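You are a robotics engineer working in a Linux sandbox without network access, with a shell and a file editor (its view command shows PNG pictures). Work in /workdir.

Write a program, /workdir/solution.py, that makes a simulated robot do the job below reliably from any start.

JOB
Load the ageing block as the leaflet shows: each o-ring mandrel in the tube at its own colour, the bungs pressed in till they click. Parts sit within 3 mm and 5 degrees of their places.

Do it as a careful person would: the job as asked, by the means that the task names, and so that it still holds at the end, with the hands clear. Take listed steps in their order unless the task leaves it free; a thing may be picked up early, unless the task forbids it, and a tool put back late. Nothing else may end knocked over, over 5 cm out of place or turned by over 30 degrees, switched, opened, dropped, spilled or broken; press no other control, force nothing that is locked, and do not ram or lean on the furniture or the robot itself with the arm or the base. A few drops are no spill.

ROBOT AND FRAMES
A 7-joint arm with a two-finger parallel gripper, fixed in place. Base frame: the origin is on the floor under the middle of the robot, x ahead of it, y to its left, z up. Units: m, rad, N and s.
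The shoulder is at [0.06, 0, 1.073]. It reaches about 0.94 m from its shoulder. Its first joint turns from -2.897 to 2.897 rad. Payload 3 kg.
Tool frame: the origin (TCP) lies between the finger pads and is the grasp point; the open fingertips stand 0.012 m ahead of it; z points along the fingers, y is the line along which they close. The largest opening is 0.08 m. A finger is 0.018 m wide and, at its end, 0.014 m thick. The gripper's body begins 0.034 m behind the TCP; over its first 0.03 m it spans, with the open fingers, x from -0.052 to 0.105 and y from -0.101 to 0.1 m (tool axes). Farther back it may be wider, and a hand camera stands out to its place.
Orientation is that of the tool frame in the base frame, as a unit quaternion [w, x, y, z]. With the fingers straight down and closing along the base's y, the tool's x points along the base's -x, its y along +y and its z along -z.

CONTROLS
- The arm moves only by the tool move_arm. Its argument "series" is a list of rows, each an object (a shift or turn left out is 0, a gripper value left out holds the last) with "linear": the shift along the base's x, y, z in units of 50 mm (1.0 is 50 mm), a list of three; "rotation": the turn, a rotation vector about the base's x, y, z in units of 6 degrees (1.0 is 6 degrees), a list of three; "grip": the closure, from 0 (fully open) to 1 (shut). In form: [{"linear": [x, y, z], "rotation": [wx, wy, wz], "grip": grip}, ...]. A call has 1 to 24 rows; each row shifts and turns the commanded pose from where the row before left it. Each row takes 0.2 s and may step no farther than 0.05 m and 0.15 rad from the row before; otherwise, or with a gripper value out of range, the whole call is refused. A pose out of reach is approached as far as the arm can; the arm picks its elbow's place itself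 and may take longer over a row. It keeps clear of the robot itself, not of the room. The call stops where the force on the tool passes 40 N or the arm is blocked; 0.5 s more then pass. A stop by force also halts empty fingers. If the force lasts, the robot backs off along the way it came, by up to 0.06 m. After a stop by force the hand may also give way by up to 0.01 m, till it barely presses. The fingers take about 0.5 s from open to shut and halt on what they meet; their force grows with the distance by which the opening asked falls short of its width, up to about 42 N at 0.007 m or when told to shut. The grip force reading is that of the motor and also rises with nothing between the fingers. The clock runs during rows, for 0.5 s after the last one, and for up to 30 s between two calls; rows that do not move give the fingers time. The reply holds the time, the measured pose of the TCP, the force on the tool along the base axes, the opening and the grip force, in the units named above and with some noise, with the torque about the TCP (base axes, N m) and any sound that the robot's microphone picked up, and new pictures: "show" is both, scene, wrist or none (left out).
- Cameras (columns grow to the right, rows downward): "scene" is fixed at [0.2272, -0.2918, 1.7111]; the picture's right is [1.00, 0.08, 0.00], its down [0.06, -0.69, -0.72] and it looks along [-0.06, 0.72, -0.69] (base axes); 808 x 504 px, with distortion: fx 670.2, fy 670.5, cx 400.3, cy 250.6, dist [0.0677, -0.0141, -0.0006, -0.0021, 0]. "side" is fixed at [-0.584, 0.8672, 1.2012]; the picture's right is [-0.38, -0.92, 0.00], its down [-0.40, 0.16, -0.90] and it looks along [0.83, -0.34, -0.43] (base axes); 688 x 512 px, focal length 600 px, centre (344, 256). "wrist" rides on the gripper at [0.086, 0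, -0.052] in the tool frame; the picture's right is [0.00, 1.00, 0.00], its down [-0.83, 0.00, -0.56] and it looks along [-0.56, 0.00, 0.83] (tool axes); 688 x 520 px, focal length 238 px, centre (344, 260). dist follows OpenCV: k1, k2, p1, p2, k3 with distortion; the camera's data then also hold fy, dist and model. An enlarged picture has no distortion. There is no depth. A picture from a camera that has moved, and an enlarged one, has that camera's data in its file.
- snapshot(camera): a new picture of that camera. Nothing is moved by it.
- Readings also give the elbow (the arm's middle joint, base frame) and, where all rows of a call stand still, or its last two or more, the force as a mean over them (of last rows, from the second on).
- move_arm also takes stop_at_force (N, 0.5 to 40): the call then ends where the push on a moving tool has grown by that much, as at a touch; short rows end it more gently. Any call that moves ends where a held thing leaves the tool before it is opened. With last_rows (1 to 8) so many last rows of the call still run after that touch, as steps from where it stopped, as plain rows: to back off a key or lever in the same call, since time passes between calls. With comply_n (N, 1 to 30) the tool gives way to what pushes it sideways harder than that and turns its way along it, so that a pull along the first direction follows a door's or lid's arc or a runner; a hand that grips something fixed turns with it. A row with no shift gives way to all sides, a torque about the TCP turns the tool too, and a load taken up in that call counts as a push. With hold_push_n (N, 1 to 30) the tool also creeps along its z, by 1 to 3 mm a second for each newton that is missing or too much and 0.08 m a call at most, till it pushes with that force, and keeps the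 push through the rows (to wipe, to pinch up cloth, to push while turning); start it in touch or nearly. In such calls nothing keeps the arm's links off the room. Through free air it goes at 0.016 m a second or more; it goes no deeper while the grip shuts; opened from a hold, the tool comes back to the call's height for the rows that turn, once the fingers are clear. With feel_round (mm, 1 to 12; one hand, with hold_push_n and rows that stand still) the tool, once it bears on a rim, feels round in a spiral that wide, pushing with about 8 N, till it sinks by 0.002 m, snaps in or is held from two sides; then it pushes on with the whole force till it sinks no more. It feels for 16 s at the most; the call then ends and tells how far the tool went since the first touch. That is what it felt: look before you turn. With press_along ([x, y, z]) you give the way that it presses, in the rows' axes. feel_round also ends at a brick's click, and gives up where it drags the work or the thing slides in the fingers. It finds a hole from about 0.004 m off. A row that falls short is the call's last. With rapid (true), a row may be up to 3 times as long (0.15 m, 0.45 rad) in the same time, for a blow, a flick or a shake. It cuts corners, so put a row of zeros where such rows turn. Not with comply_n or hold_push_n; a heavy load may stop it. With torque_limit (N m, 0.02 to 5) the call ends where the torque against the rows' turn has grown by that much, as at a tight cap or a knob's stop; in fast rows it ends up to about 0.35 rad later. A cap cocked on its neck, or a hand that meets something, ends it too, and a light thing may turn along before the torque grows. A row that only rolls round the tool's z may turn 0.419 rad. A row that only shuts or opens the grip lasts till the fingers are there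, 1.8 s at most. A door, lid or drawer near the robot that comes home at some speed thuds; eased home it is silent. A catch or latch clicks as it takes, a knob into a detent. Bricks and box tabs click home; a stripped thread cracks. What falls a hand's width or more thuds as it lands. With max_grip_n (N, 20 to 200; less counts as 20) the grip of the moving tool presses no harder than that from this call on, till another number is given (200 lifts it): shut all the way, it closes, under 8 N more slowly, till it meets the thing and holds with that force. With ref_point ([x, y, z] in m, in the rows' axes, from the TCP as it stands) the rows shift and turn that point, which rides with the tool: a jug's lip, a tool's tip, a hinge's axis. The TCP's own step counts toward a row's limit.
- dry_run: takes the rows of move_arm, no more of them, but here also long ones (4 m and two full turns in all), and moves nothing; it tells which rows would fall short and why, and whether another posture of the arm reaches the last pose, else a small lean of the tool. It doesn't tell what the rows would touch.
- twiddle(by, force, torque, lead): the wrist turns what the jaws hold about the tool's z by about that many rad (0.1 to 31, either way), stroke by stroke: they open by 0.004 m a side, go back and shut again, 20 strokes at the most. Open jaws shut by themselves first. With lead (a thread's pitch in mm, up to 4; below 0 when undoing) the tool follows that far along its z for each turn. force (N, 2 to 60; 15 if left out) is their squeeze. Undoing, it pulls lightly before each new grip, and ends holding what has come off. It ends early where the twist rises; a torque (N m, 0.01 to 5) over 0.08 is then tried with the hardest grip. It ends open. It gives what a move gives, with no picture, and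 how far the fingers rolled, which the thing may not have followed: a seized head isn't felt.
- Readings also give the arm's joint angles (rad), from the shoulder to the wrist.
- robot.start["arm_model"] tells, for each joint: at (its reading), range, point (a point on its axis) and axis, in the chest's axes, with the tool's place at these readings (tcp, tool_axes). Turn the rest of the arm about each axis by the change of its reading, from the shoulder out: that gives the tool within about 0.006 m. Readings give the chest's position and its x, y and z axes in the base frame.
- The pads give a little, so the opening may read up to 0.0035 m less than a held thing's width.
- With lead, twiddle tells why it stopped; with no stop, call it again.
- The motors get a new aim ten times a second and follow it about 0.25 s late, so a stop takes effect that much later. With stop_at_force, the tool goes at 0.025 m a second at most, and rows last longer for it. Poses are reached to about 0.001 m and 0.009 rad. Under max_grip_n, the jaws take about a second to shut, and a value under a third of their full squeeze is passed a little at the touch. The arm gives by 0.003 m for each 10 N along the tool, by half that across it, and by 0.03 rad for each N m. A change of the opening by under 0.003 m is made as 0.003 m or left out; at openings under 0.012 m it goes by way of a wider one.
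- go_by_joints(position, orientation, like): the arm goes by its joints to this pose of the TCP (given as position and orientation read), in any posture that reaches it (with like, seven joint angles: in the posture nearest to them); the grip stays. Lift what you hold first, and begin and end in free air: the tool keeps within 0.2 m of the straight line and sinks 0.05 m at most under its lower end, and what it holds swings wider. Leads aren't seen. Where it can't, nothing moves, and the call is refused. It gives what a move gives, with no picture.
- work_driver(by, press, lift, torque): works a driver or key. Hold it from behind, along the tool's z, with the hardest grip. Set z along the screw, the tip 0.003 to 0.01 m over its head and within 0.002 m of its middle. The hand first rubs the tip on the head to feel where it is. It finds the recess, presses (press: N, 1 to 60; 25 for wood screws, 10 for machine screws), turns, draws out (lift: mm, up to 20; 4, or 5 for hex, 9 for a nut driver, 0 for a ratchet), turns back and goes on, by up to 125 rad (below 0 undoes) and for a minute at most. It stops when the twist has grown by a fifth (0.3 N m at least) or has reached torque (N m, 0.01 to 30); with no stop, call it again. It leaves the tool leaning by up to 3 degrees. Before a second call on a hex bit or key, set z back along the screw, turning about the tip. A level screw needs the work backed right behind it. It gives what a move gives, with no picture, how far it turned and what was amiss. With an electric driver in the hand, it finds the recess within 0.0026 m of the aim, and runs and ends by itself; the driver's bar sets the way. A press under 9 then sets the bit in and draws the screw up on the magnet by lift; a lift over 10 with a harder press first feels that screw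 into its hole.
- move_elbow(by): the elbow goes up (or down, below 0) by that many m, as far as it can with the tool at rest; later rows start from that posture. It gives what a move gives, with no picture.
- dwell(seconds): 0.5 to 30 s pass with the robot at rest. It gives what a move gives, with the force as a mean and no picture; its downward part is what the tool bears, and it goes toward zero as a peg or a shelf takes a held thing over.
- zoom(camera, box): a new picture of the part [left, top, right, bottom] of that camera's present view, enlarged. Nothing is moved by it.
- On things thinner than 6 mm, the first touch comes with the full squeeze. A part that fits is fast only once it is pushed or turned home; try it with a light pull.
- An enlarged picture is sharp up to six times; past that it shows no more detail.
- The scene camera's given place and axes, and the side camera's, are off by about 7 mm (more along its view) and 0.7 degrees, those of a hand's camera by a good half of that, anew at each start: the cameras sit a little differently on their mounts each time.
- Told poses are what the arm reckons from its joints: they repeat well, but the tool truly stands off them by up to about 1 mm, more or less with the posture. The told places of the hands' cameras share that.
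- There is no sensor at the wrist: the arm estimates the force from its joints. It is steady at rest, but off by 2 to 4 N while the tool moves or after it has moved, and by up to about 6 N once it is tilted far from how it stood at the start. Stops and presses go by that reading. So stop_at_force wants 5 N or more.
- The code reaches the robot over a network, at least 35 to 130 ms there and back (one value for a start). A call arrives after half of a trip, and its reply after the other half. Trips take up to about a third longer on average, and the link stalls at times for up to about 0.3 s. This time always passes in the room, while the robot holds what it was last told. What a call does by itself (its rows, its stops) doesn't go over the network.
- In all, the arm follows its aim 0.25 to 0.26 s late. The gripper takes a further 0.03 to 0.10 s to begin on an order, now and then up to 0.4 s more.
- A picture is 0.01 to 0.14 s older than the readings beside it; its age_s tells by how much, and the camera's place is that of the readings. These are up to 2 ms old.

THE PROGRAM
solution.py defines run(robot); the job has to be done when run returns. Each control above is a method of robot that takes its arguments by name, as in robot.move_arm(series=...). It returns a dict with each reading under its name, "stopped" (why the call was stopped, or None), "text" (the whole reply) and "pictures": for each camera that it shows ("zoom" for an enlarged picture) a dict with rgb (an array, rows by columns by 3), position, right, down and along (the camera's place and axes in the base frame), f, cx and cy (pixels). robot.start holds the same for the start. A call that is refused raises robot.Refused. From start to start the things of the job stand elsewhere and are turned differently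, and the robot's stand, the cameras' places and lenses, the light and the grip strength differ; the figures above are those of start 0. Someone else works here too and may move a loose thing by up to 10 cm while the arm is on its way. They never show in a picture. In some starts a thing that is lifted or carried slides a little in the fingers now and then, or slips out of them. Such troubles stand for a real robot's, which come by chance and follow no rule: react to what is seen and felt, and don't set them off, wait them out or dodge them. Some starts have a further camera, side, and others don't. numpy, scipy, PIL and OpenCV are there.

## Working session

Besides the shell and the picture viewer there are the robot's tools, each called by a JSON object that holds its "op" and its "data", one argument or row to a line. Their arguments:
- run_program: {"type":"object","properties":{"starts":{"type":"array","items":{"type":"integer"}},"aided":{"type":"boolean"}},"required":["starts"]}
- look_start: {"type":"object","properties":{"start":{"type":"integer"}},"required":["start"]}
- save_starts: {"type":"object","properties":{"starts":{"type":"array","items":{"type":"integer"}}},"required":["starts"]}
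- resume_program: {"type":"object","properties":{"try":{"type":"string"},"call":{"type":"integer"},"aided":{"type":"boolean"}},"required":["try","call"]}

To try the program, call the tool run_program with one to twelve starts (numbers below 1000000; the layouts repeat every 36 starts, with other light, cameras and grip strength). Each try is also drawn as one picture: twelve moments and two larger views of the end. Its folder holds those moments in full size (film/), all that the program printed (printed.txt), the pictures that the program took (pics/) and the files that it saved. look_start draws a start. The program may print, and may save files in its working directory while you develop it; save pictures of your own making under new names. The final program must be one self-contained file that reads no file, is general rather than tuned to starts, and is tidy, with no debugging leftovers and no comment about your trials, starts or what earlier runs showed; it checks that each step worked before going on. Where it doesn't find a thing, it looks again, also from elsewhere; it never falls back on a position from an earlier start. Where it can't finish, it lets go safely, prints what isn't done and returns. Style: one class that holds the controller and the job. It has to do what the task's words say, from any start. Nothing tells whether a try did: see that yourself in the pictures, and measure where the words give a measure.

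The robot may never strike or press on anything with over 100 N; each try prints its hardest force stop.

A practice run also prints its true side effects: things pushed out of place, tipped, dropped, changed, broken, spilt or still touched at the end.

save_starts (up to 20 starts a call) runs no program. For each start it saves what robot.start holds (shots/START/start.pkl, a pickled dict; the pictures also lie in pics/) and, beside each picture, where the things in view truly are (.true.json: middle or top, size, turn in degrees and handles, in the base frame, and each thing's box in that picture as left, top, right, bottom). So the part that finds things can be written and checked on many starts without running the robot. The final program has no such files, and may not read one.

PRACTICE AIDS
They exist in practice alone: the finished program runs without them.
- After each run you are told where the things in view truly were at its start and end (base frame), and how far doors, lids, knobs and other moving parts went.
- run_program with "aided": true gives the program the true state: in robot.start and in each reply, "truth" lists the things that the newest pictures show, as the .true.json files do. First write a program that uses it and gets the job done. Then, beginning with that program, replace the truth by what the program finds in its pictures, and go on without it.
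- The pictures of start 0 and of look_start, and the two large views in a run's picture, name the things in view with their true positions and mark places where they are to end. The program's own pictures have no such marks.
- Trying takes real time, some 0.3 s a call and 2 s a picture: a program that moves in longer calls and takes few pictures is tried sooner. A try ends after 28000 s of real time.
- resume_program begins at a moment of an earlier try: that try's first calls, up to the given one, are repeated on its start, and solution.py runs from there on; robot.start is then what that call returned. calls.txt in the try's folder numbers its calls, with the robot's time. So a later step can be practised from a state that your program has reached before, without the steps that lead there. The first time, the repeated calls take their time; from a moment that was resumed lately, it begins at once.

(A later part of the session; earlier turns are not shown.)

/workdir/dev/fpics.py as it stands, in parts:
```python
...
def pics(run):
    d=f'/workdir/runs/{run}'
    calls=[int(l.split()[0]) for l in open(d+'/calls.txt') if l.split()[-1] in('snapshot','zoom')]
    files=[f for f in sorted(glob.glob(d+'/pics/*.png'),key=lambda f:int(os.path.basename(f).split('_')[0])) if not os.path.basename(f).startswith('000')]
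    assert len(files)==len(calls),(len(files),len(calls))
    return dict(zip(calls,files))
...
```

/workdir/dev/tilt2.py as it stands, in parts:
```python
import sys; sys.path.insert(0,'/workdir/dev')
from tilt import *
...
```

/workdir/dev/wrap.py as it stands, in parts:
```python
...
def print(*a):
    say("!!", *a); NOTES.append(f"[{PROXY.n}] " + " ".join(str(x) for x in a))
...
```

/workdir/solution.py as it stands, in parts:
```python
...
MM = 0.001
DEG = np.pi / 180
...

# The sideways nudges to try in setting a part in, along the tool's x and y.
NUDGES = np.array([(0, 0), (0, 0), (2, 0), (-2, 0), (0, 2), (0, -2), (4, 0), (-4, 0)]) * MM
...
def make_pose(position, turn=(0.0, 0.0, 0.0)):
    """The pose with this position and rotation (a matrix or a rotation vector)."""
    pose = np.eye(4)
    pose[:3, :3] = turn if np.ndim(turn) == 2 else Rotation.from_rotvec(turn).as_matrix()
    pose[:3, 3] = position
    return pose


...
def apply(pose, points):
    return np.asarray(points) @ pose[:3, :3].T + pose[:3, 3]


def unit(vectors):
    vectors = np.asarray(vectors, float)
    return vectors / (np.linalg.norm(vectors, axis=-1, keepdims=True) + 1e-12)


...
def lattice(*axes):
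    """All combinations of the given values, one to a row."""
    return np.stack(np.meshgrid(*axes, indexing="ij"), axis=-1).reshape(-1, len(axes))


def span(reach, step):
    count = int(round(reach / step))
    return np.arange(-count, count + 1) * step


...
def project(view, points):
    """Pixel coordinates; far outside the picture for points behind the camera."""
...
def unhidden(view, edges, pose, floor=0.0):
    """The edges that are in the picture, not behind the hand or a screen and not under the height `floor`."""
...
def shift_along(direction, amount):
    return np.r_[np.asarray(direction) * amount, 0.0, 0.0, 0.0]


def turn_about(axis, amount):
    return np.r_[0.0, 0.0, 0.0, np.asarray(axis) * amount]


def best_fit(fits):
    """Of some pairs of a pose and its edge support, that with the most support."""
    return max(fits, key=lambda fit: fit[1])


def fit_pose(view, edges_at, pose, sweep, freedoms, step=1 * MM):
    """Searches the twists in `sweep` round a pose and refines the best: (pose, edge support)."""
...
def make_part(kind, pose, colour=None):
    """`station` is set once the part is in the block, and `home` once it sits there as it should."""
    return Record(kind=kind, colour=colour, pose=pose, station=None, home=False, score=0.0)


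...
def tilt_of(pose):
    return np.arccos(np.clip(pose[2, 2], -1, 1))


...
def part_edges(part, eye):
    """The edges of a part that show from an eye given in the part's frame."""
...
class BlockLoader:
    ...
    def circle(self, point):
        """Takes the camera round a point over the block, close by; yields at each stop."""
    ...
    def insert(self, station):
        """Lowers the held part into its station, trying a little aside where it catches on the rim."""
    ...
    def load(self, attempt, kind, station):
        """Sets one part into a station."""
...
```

View /tmp/mand.png

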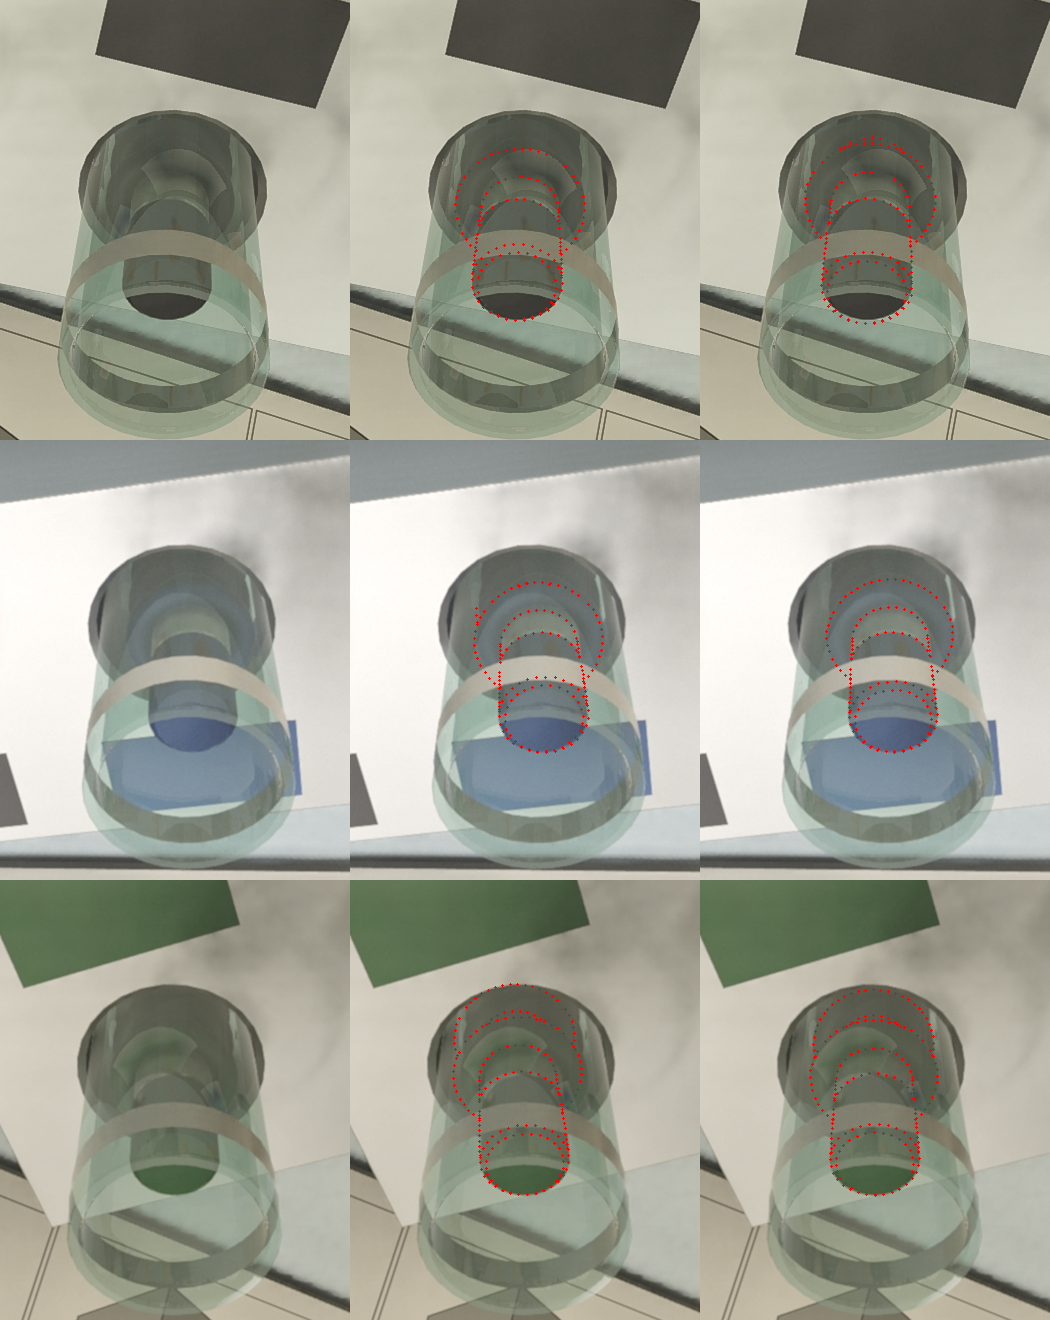

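View /tmp/end295.png

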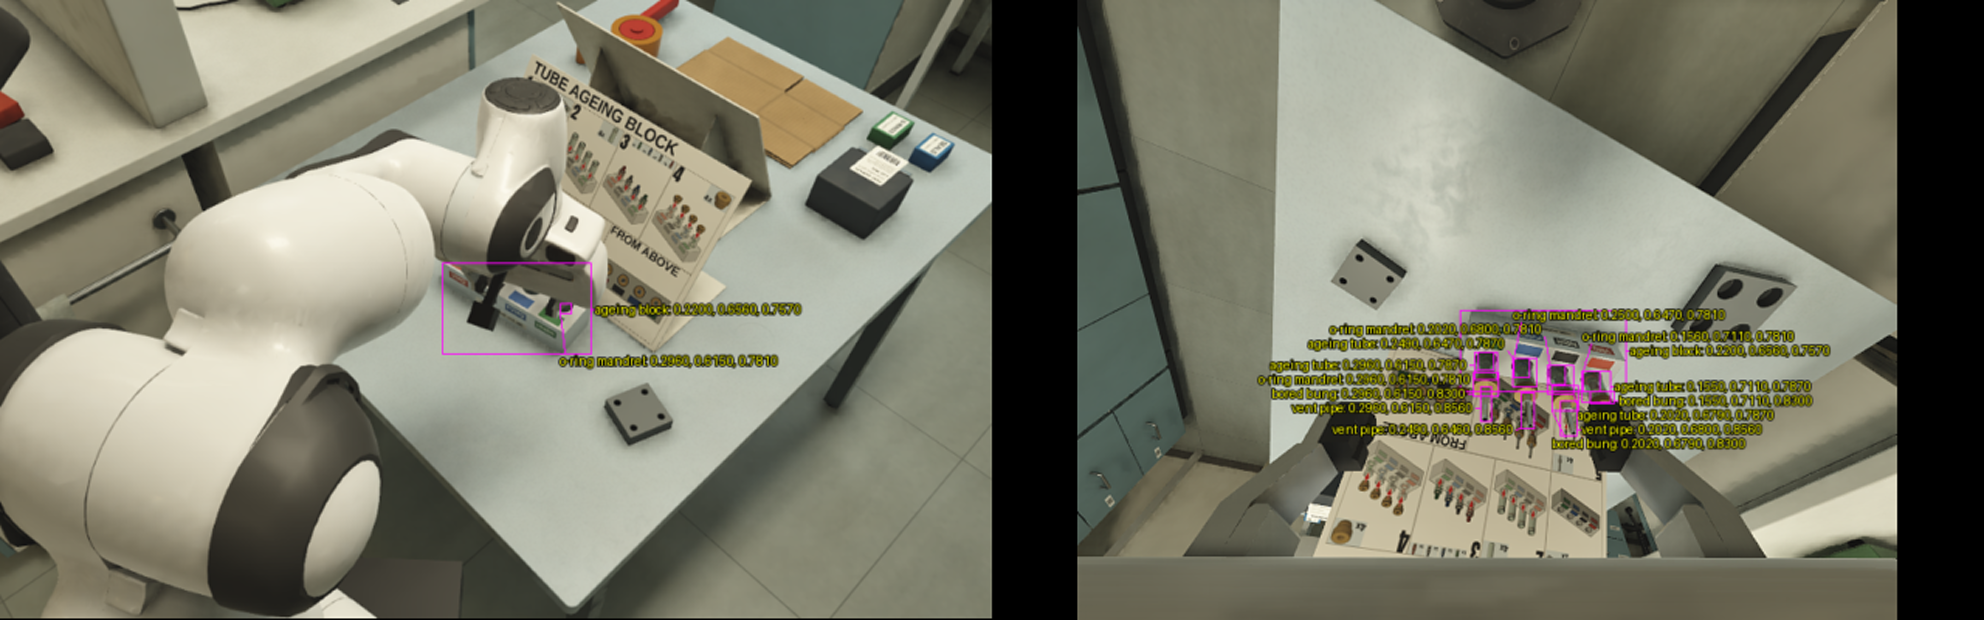

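View /tmp/seq295.png

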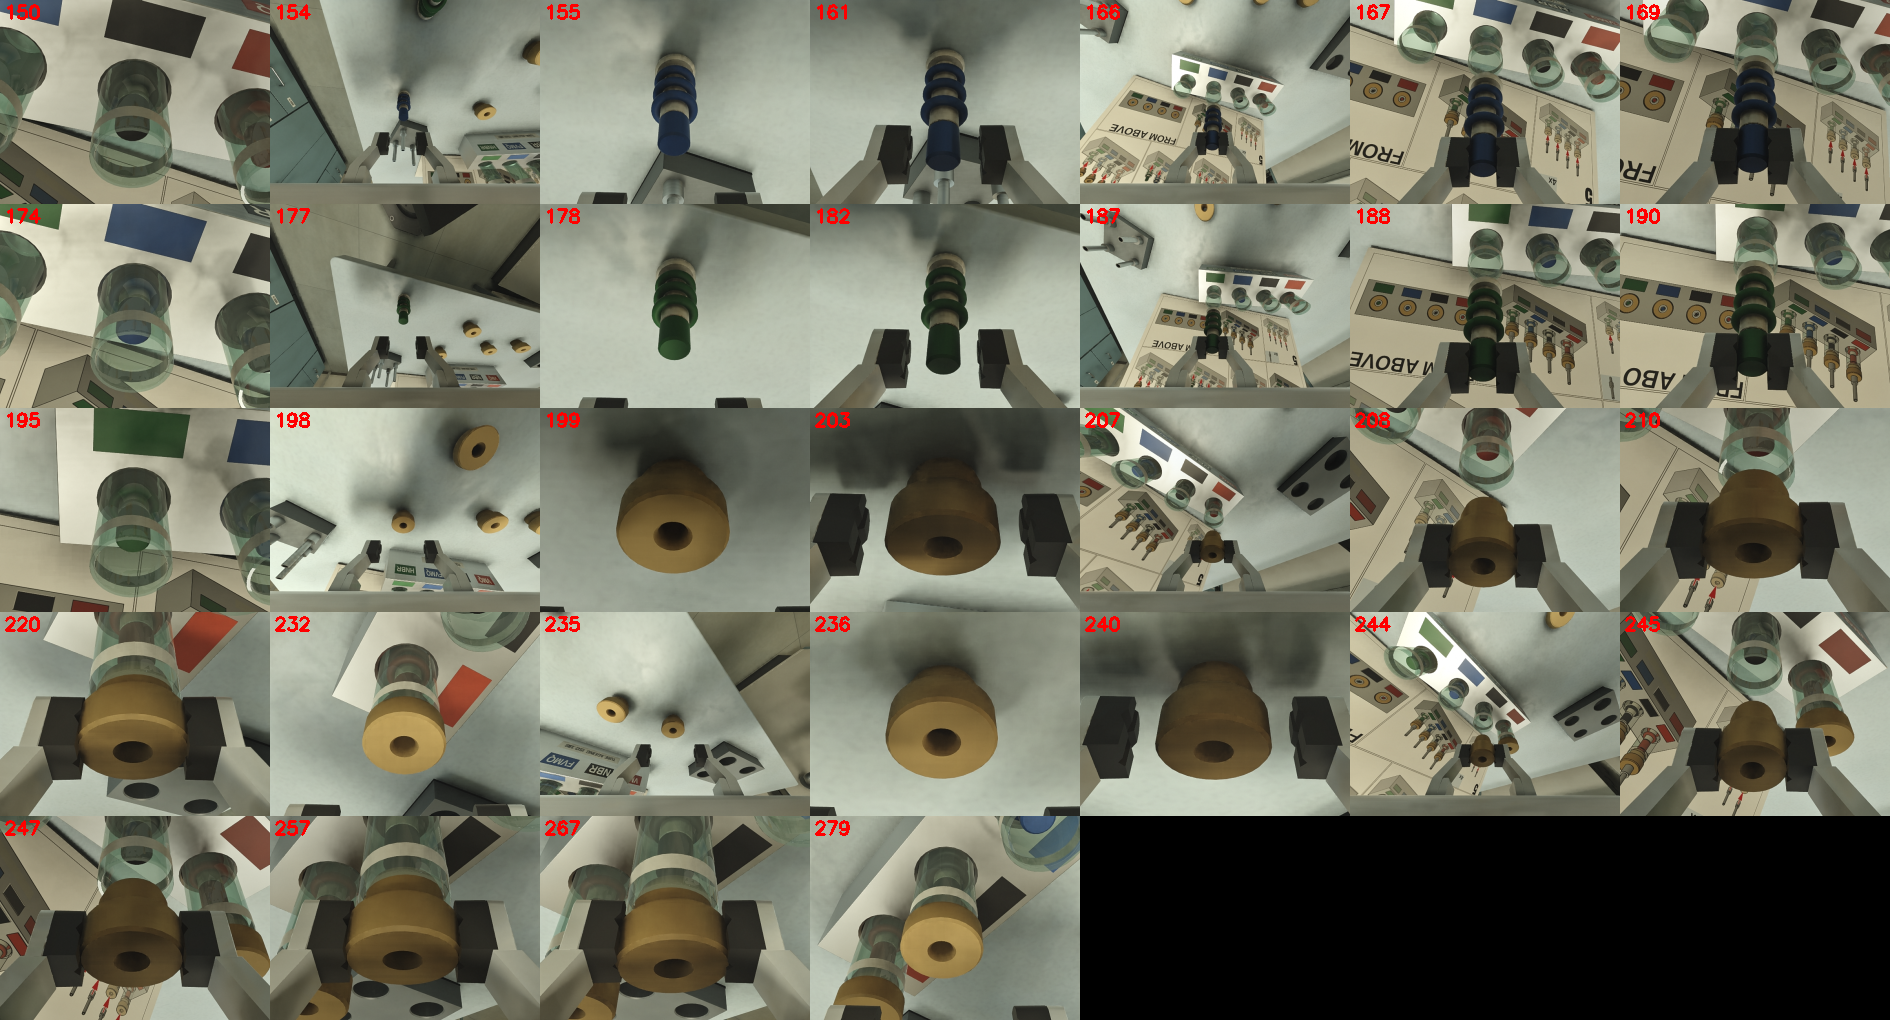

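```bash
cd /workdir && cat > dev/tilt4.py <<'E'
import sys; sys.path.insert(0,'/workdir/dev')
from tilt2 import *
P=pics('090_start295'); ims=[]
lean=np.array([-0.035,-0.089,0])
for c in(169,245,247):
    view,rgb=load(P[c]); pose=S.make_pose([.205,.683,.749]); part=S.make_part('mandrel',pose,'black')
    at=lambda q:S.unhidden(view,S.part_edges(part,S.apply(np.linalg.inv(q),view.eye)),q,.775)
    fr=np.array([*S.LEVEL_FREEDOMS,S.shift_along(S.UP,3*MM),S.turn_about([1,0,0],15*DEG),S.turn_about([0,1,0],15*DEG)])
    p,s=S.fit_pose(view,at,pose,S.lattice(S.span(9*MM,1*MM),S.span(9*MM,1*MM),S.span(4*MM,4*MM),[0],[0],[0]),fr)
    p,s=S.best_fit([(p,s),S.fit_pose(view,at,p,S.lattice(S.span(1*MM,1*MM),S.span(1*MM,1*MM),[0],S.span(8*DEG,2*DEG),S.span(8*DEG,2*DEG),[0]),fr)])
    h=S.unit((p[:3,3]-view.eye)*[1,1,0]); side=np.cross(S.UP,h)
    print(c,'heading',round(np.arctan2(h[1],h[0])/DEG),'tilt',round(S.tilt_of(p)/DEG,1),'sideways',round(p[:3,2]@side/DEG,1),'sideways if the 5.5 were real',round(lean@side/DEG,1),'support',round(s,2))
    a=rgb.copy()
    for u in S.project(view,S.apply(p,at(p).points)): cv2.circle(a,tuple(np.round(u).astype(int)),1,(255,0,0),-1)
    ims.append(a)
cv2.imwrite('/tmp/mand2.png',np.hstack(ims)[:,:,::-1])
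t=5.5*DEG; print('rise of the middle at 5.5 deg, mm:',round(11*np.sin(t)-32*(1-np.cos(t)),2))
E
python3 dev/tilt4.py; cmp solution.py runs/090_start295/solution.py && echo unchanged
```

```text
169 heading 97 tilt 0.7 sideways -0.0 sideways if the 5.5 were real 2.6 support 0.59
245 heading 98 tilt 0.2 sideways 0.1 sideways if the 5.5 were real 2.7 support 0.58
247 heading 99 tilt 0.4 sideways -0.1 sideways if the 5.5 were real 2.7 support 0.6
rise of the middle at 5.5 deg, mm: 0.91
unchanged
```

View /tmp/mand2.png

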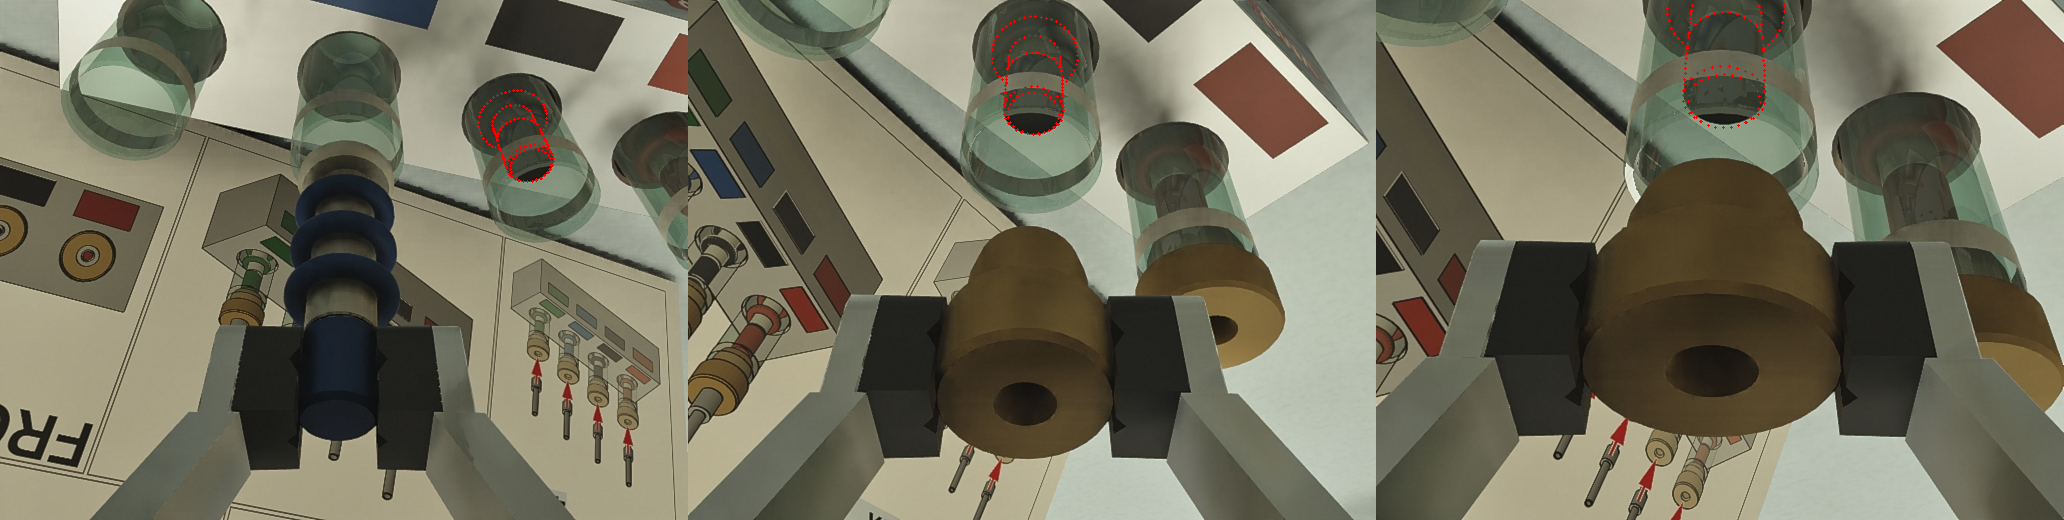

